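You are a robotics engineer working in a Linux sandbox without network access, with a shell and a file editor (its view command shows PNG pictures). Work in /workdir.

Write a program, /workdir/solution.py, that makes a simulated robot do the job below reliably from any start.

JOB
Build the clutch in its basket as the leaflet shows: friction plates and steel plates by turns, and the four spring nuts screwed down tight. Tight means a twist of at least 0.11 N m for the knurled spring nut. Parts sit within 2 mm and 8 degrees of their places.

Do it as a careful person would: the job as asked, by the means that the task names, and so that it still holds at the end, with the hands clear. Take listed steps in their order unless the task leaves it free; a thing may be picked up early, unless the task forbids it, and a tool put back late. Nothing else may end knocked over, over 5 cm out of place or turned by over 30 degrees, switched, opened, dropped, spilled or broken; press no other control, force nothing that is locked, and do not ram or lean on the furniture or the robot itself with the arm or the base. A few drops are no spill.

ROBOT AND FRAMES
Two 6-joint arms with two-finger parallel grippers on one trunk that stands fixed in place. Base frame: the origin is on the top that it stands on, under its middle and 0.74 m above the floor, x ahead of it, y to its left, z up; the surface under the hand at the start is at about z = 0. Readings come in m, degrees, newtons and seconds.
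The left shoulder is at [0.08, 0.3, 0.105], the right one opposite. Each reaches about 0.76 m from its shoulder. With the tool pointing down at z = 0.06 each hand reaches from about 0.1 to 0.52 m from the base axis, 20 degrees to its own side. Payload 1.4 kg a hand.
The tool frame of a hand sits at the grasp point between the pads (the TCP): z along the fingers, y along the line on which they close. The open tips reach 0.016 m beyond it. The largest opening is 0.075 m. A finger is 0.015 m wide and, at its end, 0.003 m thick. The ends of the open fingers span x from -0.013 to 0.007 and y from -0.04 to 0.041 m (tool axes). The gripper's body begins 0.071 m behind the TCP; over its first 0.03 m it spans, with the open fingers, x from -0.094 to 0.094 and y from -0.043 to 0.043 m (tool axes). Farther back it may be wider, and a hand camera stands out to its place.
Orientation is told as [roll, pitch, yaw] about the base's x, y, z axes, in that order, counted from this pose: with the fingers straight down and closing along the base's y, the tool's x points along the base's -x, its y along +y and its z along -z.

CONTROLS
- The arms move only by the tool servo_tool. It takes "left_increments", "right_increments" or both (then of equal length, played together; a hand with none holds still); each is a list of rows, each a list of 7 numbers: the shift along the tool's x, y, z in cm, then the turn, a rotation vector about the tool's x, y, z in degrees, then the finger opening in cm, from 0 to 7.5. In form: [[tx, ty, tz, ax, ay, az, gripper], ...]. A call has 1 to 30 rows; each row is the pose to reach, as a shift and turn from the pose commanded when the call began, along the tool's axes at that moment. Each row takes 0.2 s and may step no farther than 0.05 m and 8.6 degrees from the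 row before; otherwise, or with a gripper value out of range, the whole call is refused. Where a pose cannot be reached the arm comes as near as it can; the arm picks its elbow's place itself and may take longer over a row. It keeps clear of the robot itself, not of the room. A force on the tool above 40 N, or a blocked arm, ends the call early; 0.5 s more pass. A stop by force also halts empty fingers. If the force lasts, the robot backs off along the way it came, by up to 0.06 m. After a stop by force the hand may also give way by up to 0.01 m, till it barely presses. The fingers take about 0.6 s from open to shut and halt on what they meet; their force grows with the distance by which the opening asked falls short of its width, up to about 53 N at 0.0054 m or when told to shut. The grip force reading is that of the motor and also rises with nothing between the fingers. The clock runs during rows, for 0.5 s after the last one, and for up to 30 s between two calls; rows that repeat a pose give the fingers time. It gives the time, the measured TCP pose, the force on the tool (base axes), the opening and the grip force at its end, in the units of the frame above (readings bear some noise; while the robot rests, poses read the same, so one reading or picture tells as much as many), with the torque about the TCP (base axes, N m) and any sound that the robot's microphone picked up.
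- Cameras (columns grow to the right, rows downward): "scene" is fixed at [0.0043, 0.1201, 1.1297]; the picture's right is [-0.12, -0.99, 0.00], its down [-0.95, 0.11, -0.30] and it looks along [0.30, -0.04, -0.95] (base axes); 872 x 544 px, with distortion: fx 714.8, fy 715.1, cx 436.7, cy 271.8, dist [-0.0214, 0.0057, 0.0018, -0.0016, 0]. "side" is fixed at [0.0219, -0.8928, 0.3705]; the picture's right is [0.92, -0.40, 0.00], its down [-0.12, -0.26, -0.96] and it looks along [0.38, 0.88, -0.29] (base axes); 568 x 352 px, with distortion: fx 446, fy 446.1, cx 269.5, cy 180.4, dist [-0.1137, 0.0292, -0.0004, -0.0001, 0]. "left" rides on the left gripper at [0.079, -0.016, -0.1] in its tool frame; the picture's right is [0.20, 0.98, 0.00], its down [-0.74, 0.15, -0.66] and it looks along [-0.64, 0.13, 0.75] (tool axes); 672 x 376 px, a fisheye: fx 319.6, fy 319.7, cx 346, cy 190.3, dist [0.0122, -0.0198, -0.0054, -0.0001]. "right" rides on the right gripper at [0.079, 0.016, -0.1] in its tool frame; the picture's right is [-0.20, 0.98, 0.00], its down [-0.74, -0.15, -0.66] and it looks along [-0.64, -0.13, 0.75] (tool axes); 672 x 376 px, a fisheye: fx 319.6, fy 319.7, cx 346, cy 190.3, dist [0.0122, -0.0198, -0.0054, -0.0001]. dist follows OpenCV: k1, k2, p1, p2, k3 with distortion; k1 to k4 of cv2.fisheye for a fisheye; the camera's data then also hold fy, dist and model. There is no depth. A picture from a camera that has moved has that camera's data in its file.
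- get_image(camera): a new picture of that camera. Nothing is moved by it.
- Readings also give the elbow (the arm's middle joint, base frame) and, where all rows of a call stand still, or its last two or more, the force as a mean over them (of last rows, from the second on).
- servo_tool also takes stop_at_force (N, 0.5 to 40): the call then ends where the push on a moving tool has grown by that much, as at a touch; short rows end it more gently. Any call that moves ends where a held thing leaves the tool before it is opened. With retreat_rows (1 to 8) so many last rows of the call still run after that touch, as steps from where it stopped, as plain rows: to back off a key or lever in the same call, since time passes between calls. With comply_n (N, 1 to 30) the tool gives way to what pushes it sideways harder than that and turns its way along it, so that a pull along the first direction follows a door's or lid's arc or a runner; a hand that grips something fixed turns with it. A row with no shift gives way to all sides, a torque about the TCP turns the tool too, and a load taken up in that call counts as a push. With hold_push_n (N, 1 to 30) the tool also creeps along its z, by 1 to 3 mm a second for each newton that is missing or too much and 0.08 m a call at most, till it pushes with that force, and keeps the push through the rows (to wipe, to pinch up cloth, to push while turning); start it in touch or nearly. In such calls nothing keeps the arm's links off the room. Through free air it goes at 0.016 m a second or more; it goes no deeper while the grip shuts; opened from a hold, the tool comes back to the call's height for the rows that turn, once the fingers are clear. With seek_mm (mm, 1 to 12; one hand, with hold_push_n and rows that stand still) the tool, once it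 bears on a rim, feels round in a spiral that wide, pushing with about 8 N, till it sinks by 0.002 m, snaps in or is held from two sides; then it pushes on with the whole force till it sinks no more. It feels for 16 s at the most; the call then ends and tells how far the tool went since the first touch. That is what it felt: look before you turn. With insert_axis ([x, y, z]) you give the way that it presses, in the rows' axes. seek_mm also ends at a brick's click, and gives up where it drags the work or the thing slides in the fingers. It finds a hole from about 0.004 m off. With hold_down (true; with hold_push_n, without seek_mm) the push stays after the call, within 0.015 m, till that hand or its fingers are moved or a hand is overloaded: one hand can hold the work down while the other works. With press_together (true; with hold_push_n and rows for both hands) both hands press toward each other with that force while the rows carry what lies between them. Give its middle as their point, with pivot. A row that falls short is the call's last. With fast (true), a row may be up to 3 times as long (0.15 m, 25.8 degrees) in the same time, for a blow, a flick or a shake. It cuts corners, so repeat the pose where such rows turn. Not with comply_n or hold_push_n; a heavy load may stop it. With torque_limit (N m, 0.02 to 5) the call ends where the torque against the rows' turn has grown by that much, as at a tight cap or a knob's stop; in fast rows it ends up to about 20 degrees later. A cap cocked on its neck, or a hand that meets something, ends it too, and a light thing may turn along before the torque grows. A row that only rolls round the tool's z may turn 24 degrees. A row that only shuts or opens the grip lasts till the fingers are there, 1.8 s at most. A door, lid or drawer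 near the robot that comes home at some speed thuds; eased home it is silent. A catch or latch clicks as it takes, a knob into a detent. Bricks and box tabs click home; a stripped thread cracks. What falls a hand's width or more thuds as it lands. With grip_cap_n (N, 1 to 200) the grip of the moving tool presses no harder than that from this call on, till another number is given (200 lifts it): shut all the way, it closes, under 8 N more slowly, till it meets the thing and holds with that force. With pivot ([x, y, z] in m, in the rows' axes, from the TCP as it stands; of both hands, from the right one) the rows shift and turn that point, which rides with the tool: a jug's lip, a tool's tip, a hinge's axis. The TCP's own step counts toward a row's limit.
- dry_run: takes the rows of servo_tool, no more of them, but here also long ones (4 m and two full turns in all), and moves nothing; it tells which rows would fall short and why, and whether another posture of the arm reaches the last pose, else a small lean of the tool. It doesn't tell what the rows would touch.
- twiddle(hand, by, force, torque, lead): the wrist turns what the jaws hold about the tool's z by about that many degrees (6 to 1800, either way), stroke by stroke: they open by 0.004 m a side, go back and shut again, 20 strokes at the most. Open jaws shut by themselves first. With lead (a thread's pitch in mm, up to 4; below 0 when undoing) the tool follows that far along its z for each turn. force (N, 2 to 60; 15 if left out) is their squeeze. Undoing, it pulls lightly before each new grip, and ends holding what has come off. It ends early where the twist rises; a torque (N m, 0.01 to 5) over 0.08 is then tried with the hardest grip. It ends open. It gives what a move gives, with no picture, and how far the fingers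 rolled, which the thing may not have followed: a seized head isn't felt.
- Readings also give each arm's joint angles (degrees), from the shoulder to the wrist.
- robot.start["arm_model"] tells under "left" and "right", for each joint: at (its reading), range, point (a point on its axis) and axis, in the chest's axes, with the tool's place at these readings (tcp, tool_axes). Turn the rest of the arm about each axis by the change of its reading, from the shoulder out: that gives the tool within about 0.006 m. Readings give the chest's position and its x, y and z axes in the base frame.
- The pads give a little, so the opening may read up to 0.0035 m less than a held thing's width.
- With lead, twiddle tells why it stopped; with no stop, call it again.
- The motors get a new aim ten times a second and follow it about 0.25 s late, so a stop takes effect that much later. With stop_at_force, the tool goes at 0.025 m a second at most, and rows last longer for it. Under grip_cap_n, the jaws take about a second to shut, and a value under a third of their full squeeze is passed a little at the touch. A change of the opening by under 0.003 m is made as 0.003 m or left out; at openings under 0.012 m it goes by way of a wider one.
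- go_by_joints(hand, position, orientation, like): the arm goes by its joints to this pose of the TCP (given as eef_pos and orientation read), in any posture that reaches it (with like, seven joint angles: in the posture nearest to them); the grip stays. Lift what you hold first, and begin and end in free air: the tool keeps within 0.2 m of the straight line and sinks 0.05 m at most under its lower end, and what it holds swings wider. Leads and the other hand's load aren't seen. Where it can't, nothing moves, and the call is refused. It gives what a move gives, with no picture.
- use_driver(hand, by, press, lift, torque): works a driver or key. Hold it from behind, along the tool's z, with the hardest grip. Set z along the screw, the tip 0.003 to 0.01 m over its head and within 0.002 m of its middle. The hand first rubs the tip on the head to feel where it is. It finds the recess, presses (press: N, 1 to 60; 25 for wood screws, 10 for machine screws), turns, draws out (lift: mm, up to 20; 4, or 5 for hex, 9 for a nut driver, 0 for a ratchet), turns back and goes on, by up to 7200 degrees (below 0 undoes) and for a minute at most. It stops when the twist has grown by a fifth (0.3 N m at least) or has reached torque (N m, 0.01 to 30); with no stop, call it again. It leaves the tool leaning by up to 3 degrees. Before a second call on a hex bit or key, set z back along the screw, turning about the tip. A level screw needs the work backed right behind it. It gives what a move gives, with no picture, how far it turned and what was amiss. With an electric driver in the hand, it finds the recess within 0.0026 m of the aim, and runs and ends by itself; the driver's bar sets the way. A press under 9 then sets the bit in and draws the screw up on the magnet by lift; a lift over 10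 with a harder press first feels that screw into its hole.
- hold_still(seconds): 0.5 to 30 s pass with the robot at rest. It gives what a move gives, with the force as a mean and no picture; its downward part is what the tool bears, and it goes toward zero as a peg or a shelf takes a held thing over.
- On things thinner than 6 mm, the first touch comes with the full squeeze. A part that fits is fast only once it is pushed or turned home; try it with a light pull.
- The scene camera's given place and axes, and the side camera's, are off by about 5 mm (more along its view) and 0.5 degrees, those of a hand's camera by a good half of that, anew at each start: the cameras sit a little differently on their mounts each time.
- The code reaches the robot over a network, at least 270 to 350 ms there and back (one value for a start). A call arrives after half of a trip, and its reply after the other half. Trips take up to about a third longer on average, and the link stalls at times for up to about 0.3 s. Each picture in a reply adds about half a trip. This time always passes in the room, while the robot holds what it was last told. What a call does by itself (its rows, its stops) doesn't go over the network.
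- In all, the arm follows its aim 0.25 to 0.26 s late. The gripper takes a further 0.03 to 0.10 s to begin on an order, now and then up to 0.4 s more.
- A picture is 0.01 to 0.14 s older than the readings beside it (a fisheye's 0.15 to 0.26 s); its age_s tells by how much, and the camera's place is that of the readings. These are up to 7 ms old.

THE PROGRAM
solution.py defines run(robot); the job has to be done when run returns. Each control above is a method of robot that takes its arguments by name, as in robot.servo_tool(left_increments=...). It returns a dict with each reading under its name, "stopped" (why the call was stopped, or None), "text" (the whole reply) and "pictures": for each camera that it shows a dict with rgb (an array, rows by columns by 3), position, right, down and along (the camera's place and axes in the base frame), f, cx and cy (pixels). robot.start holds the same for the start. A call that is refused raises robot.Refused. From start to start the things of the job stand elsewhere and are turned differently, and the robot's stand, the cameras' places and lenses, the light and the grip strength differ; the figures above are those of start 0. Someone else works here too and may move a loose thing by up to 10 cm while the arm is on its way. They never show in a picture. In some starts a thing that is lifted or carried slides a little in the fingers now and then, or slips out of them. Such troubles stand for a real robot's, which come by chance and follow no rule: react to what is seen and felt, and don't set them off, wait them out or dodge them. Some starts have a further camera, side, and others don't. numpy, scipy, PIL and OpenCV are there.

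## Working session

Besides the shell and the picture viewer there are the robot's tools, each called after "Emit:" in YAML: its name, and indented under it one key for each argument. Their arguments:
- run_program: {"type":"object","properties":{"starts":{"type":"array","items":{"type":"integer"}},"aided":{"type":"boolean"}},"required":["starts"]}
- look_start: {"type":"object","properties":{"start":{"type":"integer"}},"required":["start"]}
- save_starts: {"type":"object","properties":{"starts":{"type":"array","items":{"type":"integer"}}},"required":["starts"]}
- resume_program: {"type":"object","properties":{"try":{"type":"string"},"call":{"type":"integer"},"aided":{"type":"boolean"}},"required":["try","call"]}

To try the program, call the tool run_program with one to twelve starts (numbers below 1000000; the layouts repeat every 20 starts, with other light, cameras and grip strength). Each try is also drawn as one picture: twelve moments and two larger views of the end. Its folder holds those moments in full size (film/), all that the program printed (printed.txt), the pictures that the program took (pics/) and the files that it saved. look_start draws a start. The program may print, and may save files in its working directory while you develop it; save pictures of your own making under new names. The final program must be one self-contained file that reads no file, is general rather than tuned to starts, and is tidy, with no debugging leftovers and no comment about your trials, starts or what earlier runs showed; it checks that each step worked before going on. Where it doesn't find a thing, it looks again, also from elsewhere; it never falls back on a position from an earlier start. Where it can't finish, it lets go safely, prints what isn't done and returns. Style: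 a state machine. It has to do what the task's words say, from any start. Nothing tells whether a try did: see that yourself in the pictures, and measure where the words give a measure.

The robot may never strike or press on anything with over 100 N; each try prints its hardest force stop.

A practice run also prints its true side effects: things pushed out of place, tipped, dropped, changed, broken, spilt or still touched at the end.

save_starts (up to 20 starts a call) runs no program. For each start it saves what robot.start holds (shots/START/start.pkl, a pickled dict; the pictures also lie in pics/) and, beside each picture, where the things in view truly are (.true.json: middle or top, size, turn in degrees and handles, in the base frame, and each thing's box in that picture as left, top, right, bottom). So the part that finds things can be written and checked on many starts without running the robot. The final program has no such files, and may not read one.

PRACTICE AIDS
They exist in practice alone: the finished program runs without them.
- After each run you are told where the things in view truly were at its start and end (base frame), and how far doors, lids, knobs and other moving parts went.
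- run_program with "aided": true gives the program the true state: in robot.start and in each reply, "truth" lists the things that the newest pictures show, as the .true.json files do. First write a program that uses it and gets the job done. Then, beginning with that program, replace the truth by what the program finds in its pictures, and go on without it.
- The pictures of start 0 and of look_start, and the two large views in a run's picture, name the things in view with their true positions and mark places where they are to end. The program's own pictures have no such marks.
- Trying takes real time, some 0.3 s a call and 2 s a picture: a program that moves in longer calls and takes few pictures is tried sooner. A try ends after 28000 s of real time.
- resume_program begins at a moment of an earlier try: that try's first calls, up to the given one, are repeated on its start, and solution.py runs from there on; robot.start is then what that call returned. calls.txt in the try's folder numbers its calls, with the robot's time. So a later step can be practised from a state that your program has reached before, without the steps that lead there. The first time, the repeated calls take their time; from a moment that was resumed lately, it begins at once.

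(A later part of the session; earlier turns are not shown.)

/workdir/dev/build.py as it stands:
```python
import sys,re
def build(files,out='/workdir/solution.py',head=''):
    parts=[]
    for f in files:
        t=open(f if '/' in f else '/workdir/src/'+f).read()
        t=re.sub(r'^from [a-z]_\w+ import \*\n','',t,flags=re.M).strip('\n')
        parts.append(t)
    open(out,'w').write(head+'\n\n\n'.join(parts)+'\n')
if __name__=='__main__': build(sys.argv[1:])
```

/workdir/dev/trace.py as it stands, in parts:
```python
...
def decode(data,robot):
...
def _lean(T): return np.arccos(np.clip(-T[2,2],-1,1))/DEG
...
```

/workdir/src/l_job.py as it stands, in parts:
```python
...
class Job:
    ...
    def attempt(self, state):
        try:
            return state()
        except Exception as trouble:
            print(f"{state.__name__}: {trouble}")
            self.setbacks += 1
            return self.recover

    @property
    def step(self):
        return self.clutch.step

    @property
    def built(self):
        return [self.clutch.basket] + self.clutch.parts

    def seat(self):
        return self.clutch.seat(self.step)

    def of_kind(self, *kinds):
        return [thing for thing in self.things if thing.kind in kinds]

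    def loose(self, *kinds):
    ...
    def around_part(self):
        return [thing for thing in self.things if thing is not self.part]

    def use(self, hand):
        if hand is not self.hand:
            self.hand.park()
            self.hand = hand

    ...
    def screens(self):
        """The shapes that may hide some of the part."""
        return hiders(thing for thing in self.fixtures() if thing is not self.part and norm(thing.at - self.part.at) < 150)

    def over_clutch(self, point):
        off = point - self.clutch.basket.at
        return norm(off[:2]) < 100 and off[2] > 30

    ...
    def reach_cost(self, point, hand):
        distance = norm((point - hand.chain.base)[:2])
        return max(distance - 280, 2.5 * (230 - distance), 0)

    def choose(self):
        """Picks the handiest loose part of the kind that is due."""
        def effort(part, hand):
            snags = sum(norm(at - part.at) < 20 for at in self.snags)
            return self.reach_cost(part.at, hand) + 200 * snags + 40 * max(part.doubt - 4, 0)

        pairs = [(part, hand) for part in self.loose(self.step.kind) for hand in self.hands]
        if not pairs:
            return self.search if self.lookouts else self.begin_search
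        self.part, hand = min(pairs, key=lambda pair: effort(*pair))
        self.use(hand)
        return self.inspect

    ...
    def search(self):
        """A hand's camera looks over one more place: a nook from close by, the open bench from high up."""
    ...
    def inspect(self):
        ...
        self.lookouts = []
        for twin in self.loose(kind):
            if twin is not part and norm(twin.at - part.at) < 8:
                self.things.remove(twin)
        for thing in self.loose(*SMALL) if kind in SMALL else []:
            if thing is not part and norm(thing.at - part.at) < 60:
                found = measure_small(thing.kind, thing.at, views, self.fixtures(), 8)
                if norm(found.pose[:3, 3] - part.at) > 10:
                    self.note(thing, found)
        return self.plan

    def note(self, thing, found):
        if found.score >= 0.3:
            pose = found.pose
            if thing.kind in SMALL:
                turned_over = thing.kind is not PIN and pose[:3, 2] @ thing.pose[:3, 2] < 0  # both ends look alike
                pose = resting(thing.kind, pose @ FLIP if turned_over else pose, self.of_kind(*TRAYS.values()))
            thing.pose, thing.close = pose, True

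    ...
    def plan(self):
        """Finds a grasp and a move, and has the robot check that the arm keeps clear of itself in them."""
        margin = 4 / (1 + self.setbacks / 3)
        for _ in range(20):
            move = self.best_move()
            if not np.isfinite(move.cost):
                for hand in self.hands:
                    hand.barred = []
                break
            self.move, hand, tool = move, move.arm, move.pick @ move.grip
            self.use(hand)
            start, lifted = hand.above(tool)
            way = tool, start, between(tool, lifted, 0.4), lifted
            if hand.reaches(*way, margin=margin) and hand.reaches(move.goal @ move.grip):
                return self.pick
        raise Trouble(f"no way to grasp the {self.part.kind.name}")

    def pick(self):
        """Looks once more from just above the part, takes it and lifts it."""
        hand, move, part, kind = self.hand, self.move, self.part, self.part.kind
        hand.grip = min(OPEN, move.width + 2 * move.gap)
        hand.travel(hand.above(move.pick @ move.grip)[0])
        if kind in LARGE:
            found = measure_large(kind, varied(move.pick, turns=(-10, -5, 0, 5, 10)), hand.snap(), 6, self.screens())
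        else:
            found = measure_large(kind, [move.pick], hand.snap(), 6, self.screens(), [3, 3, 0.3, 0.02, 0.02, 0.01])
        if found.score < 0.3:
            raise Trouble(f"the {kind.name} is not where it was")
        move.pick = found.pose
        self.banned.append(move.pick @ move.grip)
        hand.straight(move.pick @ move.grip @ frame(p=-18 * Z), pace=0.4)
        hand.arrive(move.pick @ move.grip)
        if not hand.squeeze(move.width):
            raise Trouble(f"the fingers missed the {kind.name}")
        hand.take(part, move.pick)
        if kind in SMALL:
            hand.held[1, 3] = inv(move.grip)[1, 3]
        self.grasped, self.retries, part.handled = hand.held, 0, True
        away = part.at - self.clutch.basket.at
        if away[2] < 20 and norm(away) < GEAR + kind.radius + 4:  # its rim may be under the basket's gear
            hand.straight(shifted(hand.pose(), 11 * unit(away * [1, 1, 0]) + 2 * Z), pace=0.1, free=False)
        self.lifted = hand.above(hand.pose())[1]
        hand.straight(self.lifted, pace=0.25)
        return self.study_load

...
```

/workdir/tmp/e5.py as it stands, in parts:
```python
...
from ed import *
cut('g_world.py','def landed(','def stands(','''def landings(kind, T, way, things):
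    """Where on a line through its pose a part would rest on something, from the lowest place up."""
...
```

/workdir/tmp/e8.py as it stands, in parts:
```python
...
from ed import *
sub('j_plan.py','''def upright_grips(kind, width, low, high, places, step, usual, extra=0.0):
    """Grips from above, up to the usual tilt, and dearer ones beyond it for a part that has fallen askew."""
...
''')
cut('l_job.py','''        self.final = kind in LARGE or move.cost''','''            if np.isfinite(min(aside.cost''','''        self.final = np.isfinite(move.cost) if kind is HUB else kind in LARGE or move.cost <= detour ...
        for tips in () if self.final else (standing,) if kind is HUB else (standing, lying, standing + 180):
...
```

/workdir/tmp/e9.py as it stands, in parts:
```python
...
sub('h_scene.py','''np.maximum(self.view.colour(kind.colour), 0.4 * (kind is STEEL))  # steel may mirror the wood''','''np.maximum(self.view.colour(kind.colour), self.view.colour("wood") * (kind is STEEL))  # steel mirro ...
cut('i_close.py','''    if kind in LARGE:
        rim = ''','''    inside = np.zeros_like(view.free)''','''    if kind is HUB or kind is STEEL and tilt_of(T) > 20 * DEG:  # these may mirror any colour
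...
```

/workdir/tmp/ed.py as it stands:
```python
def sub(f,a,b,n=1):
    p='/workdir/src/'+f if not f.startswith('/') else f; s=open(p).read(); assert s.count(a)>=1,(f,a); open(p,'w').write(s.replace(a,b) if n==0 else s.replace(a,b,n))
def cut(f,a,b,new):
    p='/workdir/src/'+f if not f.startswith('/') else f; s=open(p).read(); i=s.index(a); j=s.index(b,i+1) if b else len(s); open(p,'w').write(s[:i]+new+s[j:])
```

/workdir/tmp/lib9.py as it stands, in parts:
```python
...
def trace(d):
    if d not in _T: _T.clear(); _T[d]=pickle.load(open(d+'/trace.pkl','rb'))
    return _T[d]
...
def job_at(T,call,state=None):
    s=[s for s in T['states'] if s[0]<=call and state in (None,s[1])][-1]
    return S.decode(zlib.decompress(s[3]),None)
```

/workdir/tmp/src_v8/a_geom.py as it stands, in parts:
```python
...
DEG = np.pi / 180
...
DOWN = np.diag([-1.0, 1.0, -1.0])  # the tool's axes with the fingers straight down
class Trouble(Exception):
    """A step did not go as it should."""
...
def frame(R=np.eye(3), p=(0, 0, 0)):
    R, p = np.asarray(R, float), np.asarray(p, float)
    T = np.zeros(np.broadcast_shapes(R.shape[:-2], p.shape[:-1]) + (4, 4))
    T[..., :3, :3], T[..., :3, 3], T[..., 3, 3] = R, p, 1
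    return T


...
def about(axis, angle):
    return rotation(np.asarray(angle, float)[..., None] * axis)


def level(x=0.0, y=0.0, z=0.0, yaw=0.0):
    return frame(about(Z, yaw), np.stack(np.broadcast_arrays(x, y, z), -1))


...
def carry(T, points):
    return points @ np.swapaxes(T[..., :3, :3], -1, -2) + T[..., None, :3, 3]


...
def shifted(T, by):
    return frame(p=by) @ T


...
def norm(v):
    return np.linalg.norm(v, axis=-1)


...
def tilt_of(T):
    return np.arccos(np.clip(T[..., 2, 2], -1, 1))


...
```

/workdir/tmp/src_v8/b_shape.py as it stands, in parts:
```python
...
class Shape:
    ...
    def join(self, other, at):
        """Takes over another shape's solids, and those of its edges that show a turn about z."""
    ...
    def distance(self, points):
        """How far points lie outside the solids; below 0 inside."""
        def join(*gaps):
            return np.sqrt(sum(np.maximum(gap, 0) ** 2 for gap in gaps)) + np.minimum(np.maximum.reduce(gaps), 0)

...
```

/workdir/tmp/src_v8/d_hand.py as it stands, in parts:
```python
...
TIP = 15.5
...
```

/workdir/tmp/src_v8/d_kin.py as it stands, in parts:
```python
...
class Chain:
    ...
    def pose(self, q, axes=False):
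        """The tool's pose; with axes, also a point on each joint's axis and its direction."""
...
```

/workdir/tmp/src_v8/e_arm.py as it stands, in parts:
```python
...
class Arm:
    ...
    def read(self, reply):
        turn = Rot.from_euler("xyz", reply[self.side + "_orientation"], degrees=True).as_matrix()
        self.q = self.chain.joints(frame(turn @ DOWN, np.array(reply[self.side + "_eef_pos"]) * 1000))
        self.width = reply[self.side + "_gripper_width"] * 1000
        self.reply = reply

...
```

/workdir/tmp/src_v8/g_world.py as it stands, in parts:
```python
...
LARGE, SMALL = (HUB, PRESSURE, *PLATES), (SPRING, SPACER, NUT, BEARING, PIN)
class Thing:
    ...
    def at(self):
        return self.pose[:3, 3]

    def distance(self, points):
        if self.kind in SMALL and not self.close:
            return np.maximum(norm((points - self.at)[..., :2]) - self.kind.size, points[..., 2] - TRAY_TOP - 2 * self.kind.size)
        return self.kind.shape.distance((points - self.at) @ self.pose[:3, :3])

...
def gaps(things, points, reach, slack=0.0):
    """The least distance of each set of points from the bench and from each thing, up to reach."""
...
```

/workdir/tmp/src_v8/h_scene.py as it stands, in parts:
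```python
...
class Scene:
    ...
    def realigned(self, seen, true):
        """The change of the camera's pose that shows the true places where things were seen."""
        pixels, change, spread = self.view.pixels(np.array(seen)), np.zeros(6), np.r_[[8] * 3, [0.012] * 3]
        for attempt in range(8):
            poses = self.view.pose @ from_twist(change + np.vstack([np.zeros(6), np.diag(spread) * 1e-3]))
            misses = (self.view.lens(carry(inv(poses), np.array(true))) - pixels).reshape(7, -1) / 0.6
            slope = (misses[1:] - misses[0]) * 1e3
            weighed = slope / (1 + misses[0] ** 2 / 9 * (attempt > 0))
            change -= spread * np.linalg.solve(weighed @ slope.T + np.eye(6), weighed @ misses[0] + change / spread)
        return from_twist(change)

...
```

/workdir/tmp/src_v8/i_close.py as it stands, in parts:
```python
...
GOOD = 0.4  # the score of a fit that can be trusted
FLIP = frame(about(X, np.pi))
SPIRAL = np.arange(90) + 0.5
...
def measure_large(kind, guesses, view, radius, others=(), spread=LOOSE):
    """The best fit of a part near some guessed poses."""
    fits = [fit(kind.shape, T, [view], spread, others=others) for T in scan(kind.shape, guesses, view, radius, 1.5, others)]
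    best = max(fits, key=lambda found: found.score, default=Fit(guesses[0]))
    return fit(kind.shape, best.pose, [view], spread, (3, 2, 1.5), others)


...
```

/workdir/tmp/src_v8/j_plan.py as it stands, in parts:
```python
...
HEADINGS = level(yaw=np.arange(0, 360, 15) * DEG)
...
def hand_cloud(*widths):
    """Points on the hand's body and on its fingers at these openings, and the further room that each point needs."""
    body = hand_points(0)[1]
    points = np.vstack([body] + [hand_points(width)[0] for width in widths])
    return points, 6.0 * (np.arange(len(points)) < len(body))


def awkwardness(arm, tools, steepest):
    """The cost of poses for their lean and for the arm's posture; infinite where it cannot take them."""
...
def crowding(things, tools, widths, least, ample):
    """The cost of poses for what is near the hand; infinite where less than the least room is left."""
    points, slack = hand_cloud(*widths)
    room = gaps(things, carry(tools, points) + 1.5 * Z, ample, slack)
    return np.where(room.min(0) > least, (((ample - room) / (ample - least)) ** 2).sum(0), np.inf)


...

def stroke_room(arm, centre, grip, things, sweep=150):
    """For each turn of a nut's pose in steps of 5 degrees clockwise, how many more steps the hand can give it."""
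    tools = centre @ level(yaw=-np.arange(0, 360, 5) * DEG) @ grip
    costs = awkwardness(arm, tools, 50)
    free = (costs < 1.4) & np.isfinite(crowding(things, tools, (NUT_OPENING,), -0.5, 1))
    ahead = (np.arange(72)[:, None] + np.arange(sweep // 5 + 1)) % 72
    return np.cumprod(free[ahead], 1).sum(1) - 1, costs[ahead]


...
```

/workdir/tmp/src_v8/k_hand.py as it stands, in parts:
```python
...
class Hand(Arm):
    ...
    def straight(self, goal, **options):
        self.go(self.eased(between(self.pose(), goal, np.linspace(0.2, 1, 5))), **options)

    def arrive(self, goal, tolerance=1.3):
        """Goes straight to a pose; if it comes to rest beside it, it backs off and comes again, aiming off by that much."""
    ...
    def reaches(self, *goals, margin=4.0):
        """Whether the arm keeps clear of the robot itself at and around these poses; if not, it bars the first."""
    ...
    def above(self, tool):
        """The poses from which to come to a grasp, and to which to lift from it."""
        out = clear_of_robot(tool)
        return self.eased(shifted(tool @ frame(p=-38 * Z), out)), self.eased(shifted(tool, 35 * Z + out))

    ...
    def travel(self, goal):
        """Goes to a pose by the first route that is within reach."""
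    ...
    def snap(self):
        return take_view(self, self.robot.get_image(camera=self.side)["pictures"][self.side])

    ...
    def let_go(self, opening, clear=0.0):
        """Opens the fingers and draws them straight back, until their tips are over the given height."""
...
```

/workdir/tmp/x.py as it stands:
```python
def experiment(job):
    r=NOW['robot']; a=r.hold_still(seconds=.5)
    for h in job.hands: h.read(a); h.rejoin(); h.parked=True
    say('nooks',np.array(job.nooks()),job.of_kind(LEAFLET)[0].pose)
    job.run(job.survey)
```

View /workdir/tmp/a.png

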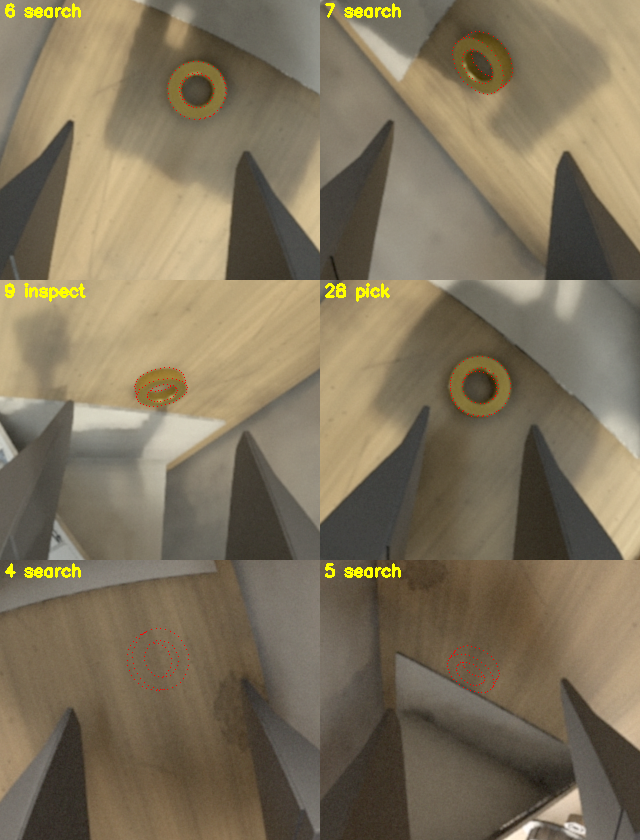

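```bash
cd /workdir; python3 - <<'E'
import glob,re
L=[]
for f in sorted(glob.glob('runs/03[4-9]*/trace.txt')+glob.glob('runs/040*/trace.txt')):
    kind=None; T=open(f).read().split('\n')
    for i,l in enumerate(T):
        m=re.search(r'choose (.*) #',l)
        if m: kind=m[1]
        m=re.search(r'(left|right) (final|ASIDE) cost ([\d.]+) at (.*?) tilt (\d+) lean (\S+)',l)
        if m and kind in('spacer','bearing','pin','spring','nut'):
            nxt=' '.join(T[i+1:i+6]); L.append((float(m[3]),f[5:17],kind,m[2],m[4],m[5],m[6],'TROUBLE' in nxt and re.search(r'TROUBLE (.{0,40})',nxt)[1]))
L.sort(reverse=True); print(len(L))
for l in L[:40]: print(l)
E
grep -l "no way to grasp" runs/03[4-9]*/trace.txt runs/040*/trace.txt; cat tmp/pl.py; grep -n "TRAY_TOP =\|TRAY_TOP," src/b_shape.py; sed -n 244,268p src/b_shape.py
```

```text
401
(15.2, '035_start113', 'nut', 'ASIDE', '[179.8  -1.8   9.8]', '90', '18/44', False)
(14.1, '035_start103', 'nut', 'ASIDE', '[172.2  -5.4   9.8]', '90', '30/36', False)
(12.8, '040_start187', 'pin', 'final', '[ 252.1 -116.     7.4]', '90', '41/60', False)
(12.4, '035_start103', 'nut', 'ASIDE', '[349.7 -19.8  99. ]', '180', '40/30', False)
(12.3, '035_start113', 'nut', 'ASIDE', '[344.8 -13.3 100. ]', '180', '40/30', False)
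(12.1, '038_start206', 'nut', 'ASIDE', '[149.9  -0.3   9.8]', '90', '30/36', False)
(11.8, '038_start213', 'nut', 'ASIDE', '[179.2  -0.8   9.8]', '90', '18/44', False)
(11.2, '035_start53/', 'nut', 'ASIDE', '[180.9  -4.    9.8]', '90', '18/44', False)
(11.0, '039_start163', 'nut', 'ASIDE', '[177.1  -0.4   9.8]', '90', '20/34', False)
(10.3, '038_start206', 'nut', 'ASIDE', '[318.5 136.9 100.2]', '180', '40/30', False)
(10.3, '038_start203', 'nut', 'ASIDE', '[176.9  -0.7   9.8]', '90', '20/34', False)
(9.7, '040_start187', 'pin', 'final', '[ 251.  -116.     7.4]', '90', '33/60', False)
(8.5, '039_start161', 'spring', 'ASIDE', '[180.1  61.3   8. ]', '90', '30/48', False)
(8.3, '039_start163', 'nut', 'ASIDE', '[307.8 -16.2  99.7]', '180', '40/30', False)
(8.3, '038_start213', 'nut', 'ASIDE', '[344.1 -13.6  99.9]', '180', '40/30', False)
(8.3, '038_start203', 'nut', 'ASIDE', '[307.5 -17.2  99.5]', '180', '40/30', False)
(8.3, '035_start53/', 'nut', 'ASIDE', '[343.5 -14.2  99.6]', '180', '40/30', False)
(8.2, '038_start210', 'spring', 'ASIDE', '[161.1 254.    8. ]', '90', '20/46', False)
(8.1, '035_start113', 'nut', 'ASIDE', '[288.2 -84.2   9.8]', '90', '30/36', False)
(8.1, '035_start103', 'nut', 'ASIDE', '[ 307.2 -136.5    9.8]', '90', '30/36', False)
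(8.0, '039_start178', 'bearing', 'ASIDE', '[288.1  11.2  85.3]', '90', '30/36', False)
(7.7, '035_start50/', 'spring', 'ASIDE', '[159.4 255.2   8. ]', '90', '20/46', False)
(6.8, '038_start210', 'spring', 'ASIDE', '[140.8  -8.5   8. ]', '90', '20/46', False)
(6.8, '038_start203', 'spacer', 'ASIDE', '[650.7 214.3   4. ]', '0', '45/21', False)
(6.8, '035_start50/', 'spring', 'ASIDE', '[140.2  -5.8   8. ]', '90', '20/46', False)
(6.6, '039_start161', 'spring', 'ASIDE', '[170.7 -11.8   8. ]', '90', '30/48', False)
(6.5, '038_start206', 'spring', 'ASIDE', '[175.7  51.5   8. ]', '90', '30/48', False)
(6.5, '038_start206', 'spring', 'ASIDE', '[171.   54.6   8. ]', '90', '30/48', False)
(6.2, '039_start163', 'spacer', 'ASIDE', '[651.6 216.4   4. ]', '0', '45/21', False)
(5.5, '039_start174', 'pin', 'ASIDE', '[402.4 -31.   11.2]', '180', '30/40', False)
(5.0, '035_start31/', 'nut', 'final', '[ 116.8 -204.7    6. ]', '0', '20/20', 'the right arm stopped short: out of reac')
(4.9, '038_start207', 'spring', 'ASIDE', '[379.9 145.2   8. ]', '90', '30/36', False)
(4.9, '038_start206', 'spring', 'ASIDE', '[359.2 245.4   8. ]', '90', '20/46', False)
(4.9, '038_start206', 'spring', 'ASIDE', '[310.7 235.8   8. ]', '90', '20/46', False)
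(4.9, '037_start136', 'spacer', 'final', '[137.4 241.3   4. ]', '0', '20/20', False)
(4.8, '039_start161', 'spring', 'ASIDE', '[364.4  67.4   8. ]', '90', '20/46', False)
(4.8, '038_start217', 'spring', 'ASIDE', '[227.6 190.1   8. ]', '90', '20/46', False)
(4.8, '038_start209', 'spring', 'ASIDE', '[270.3 148.7   8. ]', '90', '20/46', False)
(4.8, '035_start37/', 'spring', 'ASIDE', '[228.  192.2   8. ]', '90', '20/46', False)
(4.8, '035_start109', 'spring', 'ASIDE', '[270.  148.7   8. ]', '90', '20/46', False)
runs/035_start116/trace.txt
runs/035_start31/trace.txt
runs/035_start35/trace.txt
runs/035_start36/trace.txt
runs/035_start53/trace.txt
runs/039_start162/trace.txt
runs/039_start164/trace.txt
runs/039_start169/trace.txt
runs/039_start172/trace.txt
runs/040_start184/trace.txt
runs/040_start185/trace.txt
runs/040_start188/trace.txt
runs/040_start199/trace.txt
from lib9 import *
import time
def show(job,tag):
    for h in job.hands: h.barred=[]
    t0=time.time(); m=job.best_move(); p=job.part
    print(tag,p.kind.name,p.at.round(),'tilt %.0f'%(S.tilt_of(p.pose)/S.DEG),'cost %.1f'%m.cost,(m.arm.side,'lean %.0f/%.0f'%(S._lean(m.pick@m.grip),S._lean(m.goal@m.grip)),'goal z %.0f'%m.goal[2,3],S.inv(m.grip)[:3,3].round(1)) if m.arm else '','%.0fs'%(time.time()-t0))
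for a in sys.argv[1:]:
    run,nb,i=a.split(':'); T=trace('/workdir/runs/'+run)
    s=[s for s in T['states'] if s[1]=='plan' and s[2]==int(nb)][int(i)]
    show(S.decode(zlib.decompress(s[3]),None),a)
241:TRAY_TOP, RAIL_TOP = 9.0, 17.0
def tray_shape(side):
    """The origin lies amid the four pairs of rails; side is 1 for the left tray and -1 for the right."""
    s = Shape()
    corners = np.array([[139, 139, TRAY_TOP], [139, -195, TRAY_TOP], [-139, -195, TRAY_TOP], [-139, 139, TRAY_TOP]])
    for a, b in zip(corners * [1, side, 1], np.roll(corners, 1, 0) * [1, side, 1]):
        s.line(a, b, 40)
    s.block((0, -28 * side, 0), (139, 167, TRAY_TOP))
    return s


def fittings_shape(side):
    """The rails on a tray, with the pegs for the springs or the socket for the pin."""
    s = Shape()
    for x in (-PITCH / 2, PITCH / 2):
        for y in np.add.outer([-PITCH / 2, PITCH / 2], [-29, 29]).flat:
            s.block((x, y, 0), (57, 4, RAIL_TOP))
            for edge in (y - 4, y + 4):
                s.line((x - 57, edge, RAIL_TOP), (x + 57, edge, RAIL_TOP), 10)
    for x, y, radius, top in [(-115 + 46 * k, -168, 4.5, 23) for k in range(4)] if side > 0 else [(121, 172, 8, 30)]:
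        s.tube(0, radius, 0, top, (x, y))
        s.ring(radius, top, 12, (x, y))
    return s


LEAFLET_LEAN = 30 * DEG
```

```bash
cd /workdir; cat > tmp/e.py <<'E'
import sys; sys.path.insert(0,'/workdir/tmp')
from ed import *
sub('l_job.py','''            snags = sum(norm(at - part.at) < 20 for at in self.snags)
            return self.reach_cost(part.at, hand) + 200 * snags + 40 * max(part.doubt - 4, 0)
''','''            return self.reach_cost(part.at, hand) + 200 * self.snags_at(part) + 40 * max(part.doubt - 4, 0)
''')
sub('l_job.py','''    def choose(self):
''','''    def snags_at(self, part):
        return sum(norm(at - part.at) < 20 for at in self.snags)

    def choose(self):
''')
sub('l_job.py','''                    self.note(thing, found)
        return self.plan
''','''                    self.note(thing, found)
        return self.draw_out if kind in SMALL and self.snags_at(part) % 3 == 2 else self.plan
''')
sub('l_job.py','''                return self.pick
        raise Trouble(f"no way to grasp the {self.part.kind.name}")
''','''                return self.pick
        if self.part.kind in SMALL:
            return self.draw_out
        raise Trouble(f"no way to grasp the {self.part.kind.name}")

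    def draw_out(self):
        """The shut fingers hook behind a small part that is hard to grasp where it lies, and draw it into the open."""
        part = self.part
        for _ in range(0 if self.over_clutch(part.at) else 8):
            hand, hook, pull = plan_draw(self.hands, part, self.around_part())
            self.use(hand)
            start = hand.above(hook)[0]
            if hand.reaches(hook, start, shifted(hook, pull), margin=2):
                break
        else:
            raise Trouble(f"no way to get at the {part.kind.name}")
        hand.grip = 0
        hand.travel(start)
        found = measure_large(part.kind, [part.pose], hand.snap(), 6, self.screens(), UNSTIRRED)
        if found.score < 0.3:
            raise Trouble(f"the {part.kind.name} is not where it was")
        hook = shifted(hook, found.pose[:3, 3] - part.at)
        hand.arrive(hook, 2)
        hand.straight(shifted(hook, pull), pace=0.1, free=False)
        hand.let_go(0)
        part.pose, part.close = shifted(part.pose, 0.9 * pull), False
        self.setbacks += 1
        return self.inspect
''')
sub('l_job.py','''6, self.screens(), [3, 3, 0.3, 0.02, 0.02, 0.01])''','''6, self.screens(), UNSTIRRED)''')
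sub('i_close.py','''FLIP = frame''','''UNSTIRRED = [3, 3, 0.3, 0.02, 0.02, 0.01]  # how far a small part that has been measured may stray in a further fit
FLIP = frame''')
sub('j_plan.py','''def stroke_room(''','''def plan_draw(arms, thing, things, length=50):
    """The arm, the pose of its shut fingers behind a small part, and the pull that takes the part to more room."""
    hull = carry(thing.pose, thing.kind.hull)
    ways = level(*thing.at[:2], hull[:, 2].min() + 2) @ HEADINGS
    pulls = length * ways[:, :3, 0]
    swept = hull + 3 * Z + pulls[:, None, None] * np.linspace(0.2, 1.1, 10)[:, None, None]
    free = gaps(things, swept.reshape(len(ways), -1, 3), 5).min(0) > 0
    room = gaps(things, (thing.at + pulls + 70 * Z)[:, None], 120)[1:].min(0)
    turns = [about(X, sway * DEG) @ about(Y, lean * DEG) @ about(Z, side * np.pi / 2) @ DOWN
             for sway in (-20, 0, 20) for lean in (-15, 0, 15, 30) for side in (1, -1)]
    hooks = ways[:, None] @ frame(np.array(turns), -X * (thing.kind.size + 8)) @ frame(p=-TIP * Z)
    tools = np.array([hooks, shifted(hooks, pulls[:, None])])
    costs = sum(crowding(near, poses.reshape(-1, 4, 4), (0,), 0, 5) for near, poses in zip((things + [thing], things), tools))
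    costs = costs.reshape(hooks.shape[:2]) + np.where(free, -room / 15, np.inf)[:, None]
    costs = np.array([costs + awkwardness(arm, tools, 40).sum(0) for arm in arms])
    if not np.isfinite(costs.min()):
        raise Trouble(f"no way to get at the {thing.kind.name}")
    arm, way, turn = np.unravel_index(costs.argmin(), costs.shape)
    return arms[arm], hooks[way, turn], pulls[way]


def stroke_room(''')
E
python3 tmp/e.py; sed -n 12,90p src/a_geom.py; cat tmp/lib9.py
```

```text
class Trouble(Exception):
    """A step did not go as it should."""


# ---------------------------------------------------------------- geometry
# Lengths are in mm, angles in radians, poses are 4 x 4 matrices or stacks of them.

def frame(R=np.eye(3), p=(0, 0, 0)):
    R, p = np.asarray(R, float), np.asarray(p, float)
    T = np.zeros(np.broadcast_shapes(R.shape[:-2], p.shape[:-1]) + (4, 4))
    T[..., :3, :3], T[..., :3, 3], T[..., 3, 3] = R, p, 1
    return T


def rotation(vector):
    vector = np.asarray(vector, float)
    return Rot.from_rotvec(vector.reshape(-1, 3)).as_matrix().reshape(vector.shape + (3,))


def about(axis, angle):
    return rotation(np.asarray(angle, float)[..., None] * axis)


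def level(x=0.0, y=0.0, z=0.0, yaw=0.0):
    return frame(about(Z, yaw), np.stack(np.broadcast_arrays(x, y, z), -1))


def inv(T):
    R = np.swapaxes(T[..., :3, :3], -1, -2)
    return frame(R, -(R @ T[..., :3, 3:])[..., 0])


def carry(T, points):
    return points @ np.swapaxes(T[..., :3, :3], -1, -2) + T[..., None, :3, 3]


def from_twist(d):
    return frame(rotation(d[..., 3:]), d[..., :3])


def to_twist(T):
    turn = Rot.from_matrix(T[..., :3, :3].reshape(-1, 3, 3)).as_rotvec()
    return np.concatenate([T[..., :3, 3], turn.reshape(T.shape[:-2] + (3,))], -1)


def shifted(T, by):
    return frame(p=by) @ T


def between(A, B, share):
    """Poses on the straight way from A to B."""
    return A @ from_twist(np.asarray(share, float)[..., None] * to_twist(inv(A) @ B))


def norm(v):
    return np.linalg.norm(v, axis=-1)


def unit(v):
    return v / (norm(v)[..., None] + 1e-12)


def wrap(angle, period=2 * np.pi):
    return (angle + period / 2) % period - period / 2


def yaw_of(T):
    return np.arctan2(T[..., 1, 0] - T[..., 0, 1], T[..., 0, 0] + T[..., 1, 1])


def tilt_of(T):
    return np.arccos(np.clip(T[..., 2, 2], -1, 1))


def tipped(axis):
    """The shortest rotation that takes z to this axis."""
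    normal = np.cross(Z, axis)
    normal = np.where(norm(normal)[..., None] < 1e-9, X, unit(normal))
    return rotation(normal * np.arccos(np.clip(unit(axis)[..., 2:], -1, 1)))
import sys,glob,re,pickle,cv2,numpy as np,importlib.util,zlib
sp=importlib.util.spec_from_file_location('sol','/workdir/solution.py'); S=importlib.util.module_from_spec(sp); sp.loader.exec_module(S)
S.NOW['robot']=type('R',(),{'n':0}); S.NOW['state']='x'
_T={}
def trace(d):
    if d not in _T: _T.clear(); _T[d]=pickle.load(open(d+'/trace.pkl','rb'))
    return _T[d]
def view_of(T,k):
    v=T['views'][k]; view=S.View(dict(v,rgb=cv2.imdecode(v['png'],1)))
    if 'pose' in v and v['pose'] is not None: view.pose=v['pose']
    if v.get('eye') is not None: S.cover_hand(view,v['eye'],v['width'])
    return view
def job_at(T,call,state=None):
    s=[s for s in T['states'] if s[0]<=call and state in (None,s[1])][-1]
    return S.decode(zlib.decompress(s[3]),None)
```

```bash
cd /workdir; python3 - <<'E'
import sys; sys.path.insert(0,'/workdir/tmp')
from ed import *
sub('j_plan.py','[:, None], 120)[1:].min(0)','[:, None], 120)[1:].min(0, initial=120)')
E
python3 dev/mk.py stop=2 >/dev/null; cat > tmp/dr.py <<'E'
from lib9 import *
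import time
def show(job,tag):
    p=job.part; t0=time.time()
    for h in job.hands: h.barred=[]
    try: h,hook,pull=S.plan_draw(job.hands,p,job.around_part()); print(tag,p.kind.name,p.at.round(),'tilt %.0f'%(S.tilt_of(p.pose)/S.DEG),h.side,'lean %.0f'%S._lean(hook),'z',hook[:3,2].round(2),'pull',pull.round(),'%.1fs'%(time.time()-t0))
    except S.Trouble as e: print(tag,p.kind.name,p.at.round(),e)
for a in sys.argv[1:]:
    T=trace('/workdir/runs/'+a)
    for s in T['states']:
        if s[1]=='plan':
            job=S.decode(zlib.decompress(s[3]),None)
            if job.part.kind in S.SMALL: show(job,'%s:%d'%(a,s[0]))
E
cd tmp; python3 dr.py 045_start302 038_start231 038_start203; grep -n "TROUBLE" ../runs/038_start231/trace.txt ../runs/035_start31/trace.txt | head -20
```

```text
045_start302:138 spacer [627. 307.   4.] no way to get at the spacer
045_start302:167 spacer [627. 309.   4.] no way to get at the spacer
045_start302:196 spacer [627. 309.   4.] no way to get at the spacer
045_start302:225 spacer [627. 308.   4.] no way to get at the spacer
045_start302:272 spacer [633. 305.   4.] no way to get at the spacer
038_start231:100 spacer [131.  37.   4.] tilt 0 right lean 0 z [ 0.  0. -1.] pull [-13. -48.   0.] 0.3s
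038_start231:561 bearing [ 384. -155.   15.] tilt 0 right lean 0 z [ 0.  0. -1.] pull [ 0. 50.  0.] 0.5s
038_start231:608 pin [ 430. -457.   22.] tilt 0 right lean 0 z [ 0.  0. -1.] pull [50.  0.  0.] 0.2s
038_start231:652 spring [258. 188.  19.] no way to get at the spring
038_start231:702 spring [303. 187.  19.] tilt 0 left lean 0 z [ 0.  0. -1.] pull [-25. -43.   0.] 0.5s
038_start231:754 spring [109.  99.  10.] tilt 0 left lean 0 z [ 0.  0. -1.] pull [ 13. -48.   0.] 0.5s
038_start231:810 spring [101. 179.  10.] tilt 0 right lean 15 z [ 0.1  0.2 -1. ] pull [-13. -48.   0.] 0.4s
038_start231:870 nut [ 285. -148.   15.] tilt 0 right lean 0 z [ 0.  0. -1.] pull [35. 35.  0.] 0.4s
038_start231:1047 nut [ 295. -185.   15.] tilt 0 right lean 0 z [ 0.  0. -1.] pull [48. 13.  0.] 0.5s
038_start231:1232 nut [ 185. -131.   15.] tilt 0 left lean 0 z [ 0.  0. -1.] pull [-35.  35.   0.] 0.5s
038_start231:1412 nut [ 117. -202.    6.] tilt 0 left lean 15 z [-0.1 -0.2 -1. ] pull [13. 48.  0.] 0.4s
038_start231:1457 nut [136. -72.   6.] tilt 0 left lean 0 z [ 0.  0. -1.] pull [-35. -35.   0.] 0.5s
038_start203:102 spacer [651. 214.   4.] tilt 0 left lean 36 z [ 0.6 -0.1 -0.8] pull [-35.  35.   0.] 0.2s
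038_start203:133 spacer [180.  -0.   4.] tilt 0 left lean 0 z [ 0.  0. -1.] pull [-35.  35.   0.] 0.3s
038_start203:163 spacer [168. -75.   4.] tilt 0 left lean 0 z [ 0.  0. -1.] pull [-13.  48.   0.] 0.5s
038_start203:695 bearing [ 129. -200.    6.] tilt 0 left lean 15 z [-0.  -0.3 -1. ] pull [ 0. 50.  0.] 0.3s
038_start203:760 pin [ 202. -113.   13.] tilt 0 left lean 0 z [ 0.  0. -1.] pull [-35.  35.   0.] 0.5s
038_start203:806 spring [281.  82.  19.] tilt 0 right lean 0 z [ 0.  0. -1.] pull [13. 48.  0.] 0.5s
038_start203:860 spring [329.  75.  19.] tilt 0 left lean 0 z [ 0.  0. -1.] pull [ 0. 50.  0.] 0.5s
038_start203:925 spring [363.  86.  19.] tilt 0 left lean 0 z [ 0.  0. -1.] pull [ 25. -43.   0.] 0.5s
038_start203:973 spring [133. 170.  10.] tilt 0 right lean 15 z [-0.1  0.2 -1. ] pull [ 13. -48.   0.] 0.3s
038_start203:1064 nut [ 308. -136.   10.] tilt 90 right lean 20 z [ 0.   0.3 -0.9] pull [-50.   0.   0.] 0.6s
038_start203:1098 nut [176.   3.   6.] tilt 0 left lean 0 z [ 0.  0. -1.] pull [-25. -43.   0.] 0.5s
038_start203:1136 nut [308. -17. 100.] no way to get at the nut
038_start203:1169 nut [177.  -1.  10.] tilt 90 left lean 0 z [ 0.  0. -1.] pull [-25. -43.   0.] 0.5s
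038_start203:1209 nut [187.   5.   6.] tilt 0 right lean 0 z [ 0.  0. -1.] pull [-35. -35.   0.] 0.5s
038_start203:1410 nut [ 349. -161.   15.] tilt 0 right lean 0 z [ 0.  0. -1.] pull [-25. -43.   0.] 0.7s
038_start203:1584 nut [ 225. -177.   15.] tilt 0 right lean 0 z [ 0.  0. -1.] pull [-43. -25.   0.] 0.4s
038_start203:1783 nut [ 389. -179.   15.] tilt 0 right lean 0 z [ 0.  0. -1.] pull [35. 35.  0.] 0.4s
../runs/035_start31/trace.txt:880:  TROUBLE no way to grasp the nut
../runs/035_start31/trace.txt:898:  TROUBLE the right arm stopped short: out of reach or blocked
../runs/035_start31/trace.txt:900:  TROUBLE the right arm stopped short: out of reach or blocked
../runs/035_start31/trace.txt:902:  TROUBLE the right arm stopped short: out of reach or blocked
../runs/035_start31/trace.txt:904:  TROUBLE the right arm stopped short: out of reach or blocked
../runs/035_start31/trace.txt:906:  TROUBLE the right arm stopped short: out of reach or blocked
../runs/035_start31/trace.txt:908:  TROUBLE the right arm stopped short: out of reach or blocked
../runs/035_start31/trace.txt:910:  TROUBLE the right arm stopped short: out of reach or blocked
../runs/035_start31/trace.txt:916:  TROUBLE the right arm finds no way to [ 113. -202.   44.]
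../runs/035_start31/trace.txt:922:  TROUBLE the right arm finds no way to [ 113. -202.   44.]
../runs/035_start31/trace.txt:928:  TROUBLE the right arm finds no way to [ 113. -202.   44.]
../runs/035_start31/trace.txt:934:  TROUBLE the right arm finds no way to [ 113. -202.   44.]
../runs/035_start31/trace.txt:940:  TROUBLE the right arm finds no way to [ 113. -202.   44.]
../runs/035_start31/trace.txt:946:  TROUBLE the right arm finds no way to [ 113. -202.   44.]
../runs/035_start31/trace.txt:948:  TROUBLE row 6 steps farther than a row can; nothing moved
../runs/035_start31/trace.txt:950:  TROUBLE the right arm stopped short: out of reach or blocked
../runs/035_start31/trace.txt:956:  TROUBLE the right arm finds no way to [ 113. -202.   44.]
```

```bash
cd /workdir/tmp; cat > d5.py <<'E'
from lib9 import *
from sol import * if False else None
E
cat > d5.py <<'E'
from lib9 import *
globals().update({k:v for k,v in S.__dict__.items() if not k.startswith('__') and k not in('trace',)})
T=trace('/workdir/runs/045_start302'); job=job_at(T,138,'plan'); thing=job.part; things=job.around_part(); arm=job.hands[0]; arm.barred=[]
hull = carry(thing.pose, thing.kind.hull)
ways = level(*thing.at[:2], hull[:, 2].min() + 2) @ HEADINGS
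pulls=50*ways[:,:3,0]
print([ (t.kind.name,t.distance(thing.at[None])) for t in things if t.distance(thing.at[None])<150])
for w in (6,7,8,9,10):
  for sway in (-30,-20,-10,0,10,20,30):
    for lean in (20,30,38):
      for side in (1,-1):
        R=about(X, sway * DEG) @ about(Y, lean * DEG) @ about(Z, side * np.pi / 2) @ DOWN
        h=ways[w]@frame(R,-X*(thing.kind.size+8))@frame(p=-TIP*Z); e=shifted(h,pulls[w])
        pts,slack=hand_cloud(0); g=gaps(things+[thing],carry(h[None],pts)+1.5*Z,8,slack)
        a=awkwardness(arm,np.array([h,e]),50)
        if g.min()>-6 : print(w*15,sway,lean,side,'lean %.0f'%S._lean(h),g.ravel(),a)
E
python3 d5.py | head -70
```

```text
[('stand', array([102.5])), ('leaflet', array([29.3]))]
90 -30 30 -1 lean 41 [-0.4  8.   1.1  8.   8.   8.   8.   1.2] [1.6 inf]
90 -30 38 -1 lean 47 [-0.7  8.   2.7  8.   8.   8.   8.   0.1] [inf inf]
90 -20 30 1 lean 36 [0.3 8.  2.1 8.  8.  8.  0.9] [inf inf]
90 -20 30 -1 lean 36 [0.4 8.  0.7 8.  8.  8.  8.  1.1] [inf inf]
90 -20 38 1 lean 42 [ 0.   8.   2.7  8.  -0.1] [inf inf]
90 -20 38 -1 lean 42 [0.1 8.  2.7 8.  8.  8.  0.1] [inf inf]
90 -10 30 1 lean 31 [1.2 6.7 1.8 1.4] [inf inf]
90 -10 30 -1 lean 31 [1.3 8.  0.4 1.4] [inf inf]
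90 -10 38 1 lean 39 [ 1.   4.2  2.7 -0. ] [inf inf]
90 -10 38 -1 lean 39 [ 1.   8.   2.7 -0.1] [inf inf]
90 0 30 -1 lean 30 [2.2 2.5 0.1 2.3] [inf inf]
90 0 38 -1 lean 38 [2.  2.5 2.7 0.9] [inf inf]
105 -30 38 -1 lean 47 [-0.7  8.   2.2  4.4  8.   8.   8.   0.1] [1.5 1.5]
105 -20 38 1 lean 42 [ 0.   8.  -0.5  8.   8.   8.   8.  -0.1] [inf inf]
105 -20 38 -1 lean 42 [0.1 8.  2.2 8.  8.  8.  8.  0.1] [inf inf]
105 -10 30 -1 lean 31 [ 1.3  8.  -2.9  8.   1.4] [inf inf]
105 -10 38 1 lean 39 [ 1.   8.   0.3  8.  -0. ] [inf inf]
105 -10 38 -1 lean 39 [ 1.   8.   2.2  8.  -0.1] [inf inf]
105 0 30 -1 lean 30 [2.2 0.1 1.  2.3] [inf inf]
105 0 38 1 lean 38 [ 2.  -0.7  2.2  0.9] [inf inf]
105 0 38 -1 lean 38 [2.  3.5 2.2 0.9] [inf inf]
120 -20 38 -1 lean 42 [ 0.1  8.  -2.   8.   8.   8.   8.   0.1] [1.2 1.2]
120 -10 38 -1 lean 39 [ 1.   8.   3.3  8.   8.   8.   8.  -0.1] [inf inf]
120 0 30 -1 lean 30 [2.2 4.3 1.9 2.3] [inf inf]
120 0 38 -1 lean 38 [2.  8.  3.4 0.9] [inf inf]
120 10 38 -1 lean 39 [ 1.  -2.   3.5 -0. ] [inf inf]
135 -10 38 -1 lean 39 [ 1.   8.   2.5  8.   8.   8.  -0.1] [1.1 1.1]
135 0 30 -1 lean 30 [ 2.2  8.  -4.4  2.3] [inf inf]
135 0 38 -1 lean 38 [2.  8.  2.6 0.9] [inf 1.1]
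135 10 38 -1 lean 39 [ 1.   8.  -0.3 -0. ] [inf inf]
135 20 30 -1 lean 36 [ 0.3 -4.2 -1.8  0.9] [inf inf]
135 20 38 -1 lean 42 [ 0.   5.4  6.1 -0.1] [inf inf]
150 20 38 -1 lean 42 [ 0.   8.  -2.4 -0.1] [inf 1.3]
```

```bash
cd /workdir; cat > tmp/e.py <<'E'
import sys; sys.path.insert(0,'/workdir/tmp')
from ed import *
cut('j_plan.py','def plan_draw(','def stroke_room(','''def plan_draw(arms, thing, things, length=50):
    """The arm, the pose of its shut fingers behind a small part, and the pull that takes the part to more room."""
    ways = level(*thing.at[:2], 2.5) @ HEADINGS
    pulls = length * ways[:, :3, 0]
    swept = carry(thing.pose, thing.kind.hull) + 3 * Z + pulls[:, None, None] * np.linspace(0.2, 1.1, 10)[:, None, None]
    free = gaps(things, swept.reshape(len(ways), -1, 3), 5).min(0) > 0
    room = gaps(things, (thing.at + pulls + 70 * Z)[:, None], 120)[1:].min(0, initial=120)
    turns = [about(X, sway * DEG) @ about(Y, lean * DEG) @ about(Z, side * np.pi / 2) @ DOWN
             for sway in range(-30, 31, 10) for lean in (-15, 0, 20, 38) for side in (1, -1)]
    hooks = ways[:, None] @ frame(np.array(turns), -X * (thing.kind.size + 8)) @ frame(p=-TIP * Z)
    tools = np.array([hooks, shifted(hooks, pulls[:, None])])
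    costs = sum(crowding(near, poses.reshape(-1, 4, 4), (0,), -1, 4) for near, poses in zip((things + [thing], things), tools))
    costs = costs.reshape(hooks.shape[:2]) + np.where(free, np.abs(thing.at[0] + pulls[:, 0] - 300) - room, np.inf)[:, None] / 30
    costs = np.array([costs + awkwardness(arm, tools, 48).sum(0) for arm in arms])
    if not np.isfinite(costs.min()):
        raise Trouble(f"no way to get at the {thing.kind.name}")
    arm, way, turn = np.unravel_index(costs.argmin(), costs.shape)
    return arms[arm], hooks[way, turn], pulls[way]


''')
sub('g_world.py','''    def distance(self, points):
        if self.kind in SMALL and not''','''    @property
    def slides(self):
        """Whether it is a small part on the bare bench."""
        return self.kind in SMALL and carry(self.pose, self.kind.hull)[:, 2].min() < 5

    def distance(self, points):
        if self.kind in SMALL and not''')
sub('l_job.py','if kind in SMALL and self.snags_at(part) % 3 == 2','if part.slides and self.snags_at(part) % 3 == 2')
sub('l_job.py','''        if self.part.kind in SMALL:
            return self.draw_out''','''        if self.part.slides:
            return self.draw_out''')
sub('l_job.py','range(0 if self.over_clutch(part.at) else 8)','range(8)')
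E
python3 tmp/e.py; python3 dev/mk.py stop=2 >/dev/null; sed -i 's/if job.part.kind in S.SMALL/if job.part.slides/' tmp/dr.py; cd tmp; python3 dr.py 045_start302 038_start231 038_start203 038_start216 038_start210
```

```text
045_start302:138 spacer [627. 307.   4.] tilt 0 left lean 39 z [ 0.5 -0.3 -0.8] pull [-35.  35.   0.] 0.6s
045_start302:167 spacer [627. 309.   4.] tilt 0 left lean 39 z [ 0.5 -0.3 -0.8] pull [-35.  35.   0.] 0.6s
045_start302:196 spacer [627. 309.   4.] tilt 0 left lean 39 z [ 0.5 -0.3 -0.8] pull [-35.  35.   0.] 0.7s
045_start302:225 spacer [627. 308.   4.] tilt 0 left lean 39 z [ 0.5 -0.3 -0.8] pull [-35.  35.   0.] 0.9s
045_start302:272 spacer [633. 305.   4.] tilt 0 left lean 39 z [ 0.5 -0.3 -0.8] pull [-35.  35.   0.] 1.3s
038_start231:100 spacer [131.  37.   4.] tilt 0 left lean 0 z [ 0.  0. -1.] pull [ -0. -50.   0.] 1.0s
038_start231:754 spring [109.  99.  10.] tilt 0 right lean 0 z [ 0.  0. -1.] pull [50.  0.  0.] 1.0s
038_start231:810 spring [101. 179.  10.] tilt 0 right lean 15 z [ 0.1  0.2 -1. ] pull [25. 43.  0.] 0.9s
038_start231:1412 nut [ 117. -202.    6.] tilt 0 left lean 20 z [-0.2 -0.3 -0.9] pull [25. 43.  0.] 1.1s
038_start231:1457 nut [136. -72.   6.] tilt 0 left lean 0 z [ 0.  0. -1.] pull [ 48. -13.   0.] 1.2s
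038_start203:102 spacer [651. 214.   4.] tilt 0 left lean 39 z [ 0.5 -0.3 -0.8] pull [-35.  35.   0.] 0.6s
038_start203:133 spacer [180.  -0.   4.] tilt 0 left lean 0 z [ 0.  0. -1.] pull [35. 35.  0.] 1.0s
038_start203:163 spacer [168. -75.   4.] tilt 0 left lean 0 z [ 0.  0. -1.] pull [50.  0.  0.] 0.9s
038_start203:695 bearing [ 129. -200.    6.] tilt 0 right lean 20 z [-0.2 -0.2 -0.9] pull [35. 35.  0.] 1.3s
038_start203:760 pin [ 202. -113.   13.] tilt 0 left lean 10 z [-0.  -0.2 -1. ] pull [ 48. -13.   0.] 1.2s
038_start203:973 spring [133. 170.  10.] tilt 0 right lean 10 z [ 0.1  0.1 -1. ] pull [ 43. -25.   0.] 1.0s
038_start203:1064 nut [ 308. -136.   10.] tilt 90 right lean 20 z [ 0.   0.3 -0.9] pull [-50.   0.   0.] 1.3s
038_start203:1098 nut [176.   3.   6.] tilt 0 right lean 0 z [ 0.  0. -1.] pull [35. 35.  0.] 1.0s
038_start203:1169 nut [177.  -1.  10.] tilt 90 right lean 0 z [ 0.  0. -1.] pull [35. 35.  0.] 1.1s
038_start203:1209 nut [187.   5.   6.] tilt 0 right lean 0 z [ 0.  0. -1.] pull [43. 25.  0.] 1.1s
038_start216:102 spacer [138. 241.   4.] tilt 0 left lean 22 z [-0.3  0.2 -0.9] pull [ 48. -13.   0.] 0.7s
038_start216:542 bearing [ 608. -232.    6.] tilt 0 right lean 28 z [ 0.5  0.  -0.9] pull [-35. -35.   0.] 0.5s
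038_start216:744 spring [ 59. 102.  10.] tilt 0 right lean 0 z [ 0.  0. -1.] pull [48. 13.  0.] 1.0s
038_start216:787 spring [161. 174.  10.] tilt 0 right lean 15 z [ 0.2  0.2 -1. ] pull [35. 35.  0.] 1.0s
038_start216:1194 nut [228. -42.   6.] tilt 0 left lean 10 z [ 0.1  0.1 -1. ] pull [ 43. -25.   0.] 1.1s
038_start210:100 spacer [447. 164.   4.] tilt 0 left lean 0 z [ 0.  0. -1.] pull [-48. -13.   0.] 1.0s
038_start210:536 bearing [ 554. -233.    6.] tilt 0 right lean 10 z [ 0.   0.2 -1. ] pull [-48.  13.   0.] 0.7s
038_start210:795 spring [161. 254.   8.] tilt 90 left lean 38 z [-0.2  0.6 -0.8] pull [ 13. -48.   0.] 1.0s
038_start210:828 spring [141.  -8.   8.] tilt 90 left lean 0 z [ 0.  0. -1.] pull [ 48. -13.   0.] 1.1s
038_start210:863 spring [125.   8.  10.] tilt 0 left lean 0 z [ 0.  0. -1.] pull [ 48. -13.   0.] 0.9s
038_start210:908 nut [158. -88.   6.] tilt 0 left lean 0 z [ 0.  0. -1.] pull [35. 35.  0.] 1.0s
```

```bash
cd /workdir; python3 dev/mk.py stop=2 resume=044_start302:91 state=choose exp=tmp/x.py >/dev/null
```

```text
(no output)
```

Emit:
resume_program:
  try: "043_start302"
  call: 149

```text
start 302: the program ran to its end; ended at 504 s after 127 calls; force stops 0; side effects: none; picture: runs/046_start302/film.png
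truly, at the start (base frame, m): clutch basket middle [0.265, 0.072, 0.035], turned -3.0 degrees; hub spacer middle [0.596, 0.368, 0.004], turned 179.0 degrees; clutch hub middle [0.47, 0.06, 0.032], turned -90.0 degrees; friction plate middle [0.279, 0.438, 0.019], turned -90.0 degrees; steel plate middle [0.282, -0.196, 0.018], turned -96.0 degrees; friction plate middle [0.278, 0.294, 0.019], turned -90.0 degrees; steel plate middle [0.268, -0.339, 0.018], turned -96.0 degrees; friction plate middle [0.423, 0.437, 0.019], turned -90.0 degrees; steel plate middle [0.425, -0.21, 0.018], turned -96.0 degrees; friction plate middle [0.422, 0.293, 0.019], turned -90.0 degrees; red pressure plate middle [0.475, -0.386, 0.022], turned 102.0 degrees; lifter bearing middle [0.487, -0.031, 0.006], turned -159.0 degrees; lifter pin middle [0.473, 0.141, 0.013], turned -136.0 degrees; clutch spring middle [0.151, 0.147, 0.011], turned 110.0 degrees; clutch spring middle [0.281, 0.196, 0.02], turned -90.0 degrees; clutch spring middle [0.327, 0.195, 0.02], turned -90.0 degrees
truly, at the end (base frame, m): clutch basket middle [0.265, 0.072, 0.035], turned -3.0 degrees; hub spacer middle [0.265, 0.073, 0.036], turned 94.0 degrees; clutch hub middle [0.47, 0.06, 0.032], turned -90.0 degrees; friction plate middle [0.279, 0.438, 0.019], turned -90.0 degrees; steel plate middle [0.282, -0.196, 0.018], turned -96.0 degrees; friction plate middle [0.278, 0.294, 0.019], turned -90.0 degrees; steel plate middle [0.268, -0.339, 0.018], turned -96.0 degrees; friction plate middle [0.423, 0.437, 0.019], turned -90.0 degrees; steel plate middle [0.425, -0.21, 0.018], turned -96.0 degrees; friction plate middle [0.422, 0.293, 0.019], turned -90.0 degrees; red pressure plate middle [0.475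, -0.386, 0.022], turned 102.0 degrees; lifter bearing middle [0.487, -0.031, 0.006], turned -159.0 degrees; lifter pin middle [0.473, 0.141, 0.013], turned -136.0 degrees; clutch spring middle [0.151, 0.147, 0.011], turned 110.0 degrees; clutch spring middle [0.281, 0.196, 0.02], turned -90.0 degrees; clutch spring middle [0.327, 0.195, 0.02], turned -90.0 degrees
t 504 cpu 17
```

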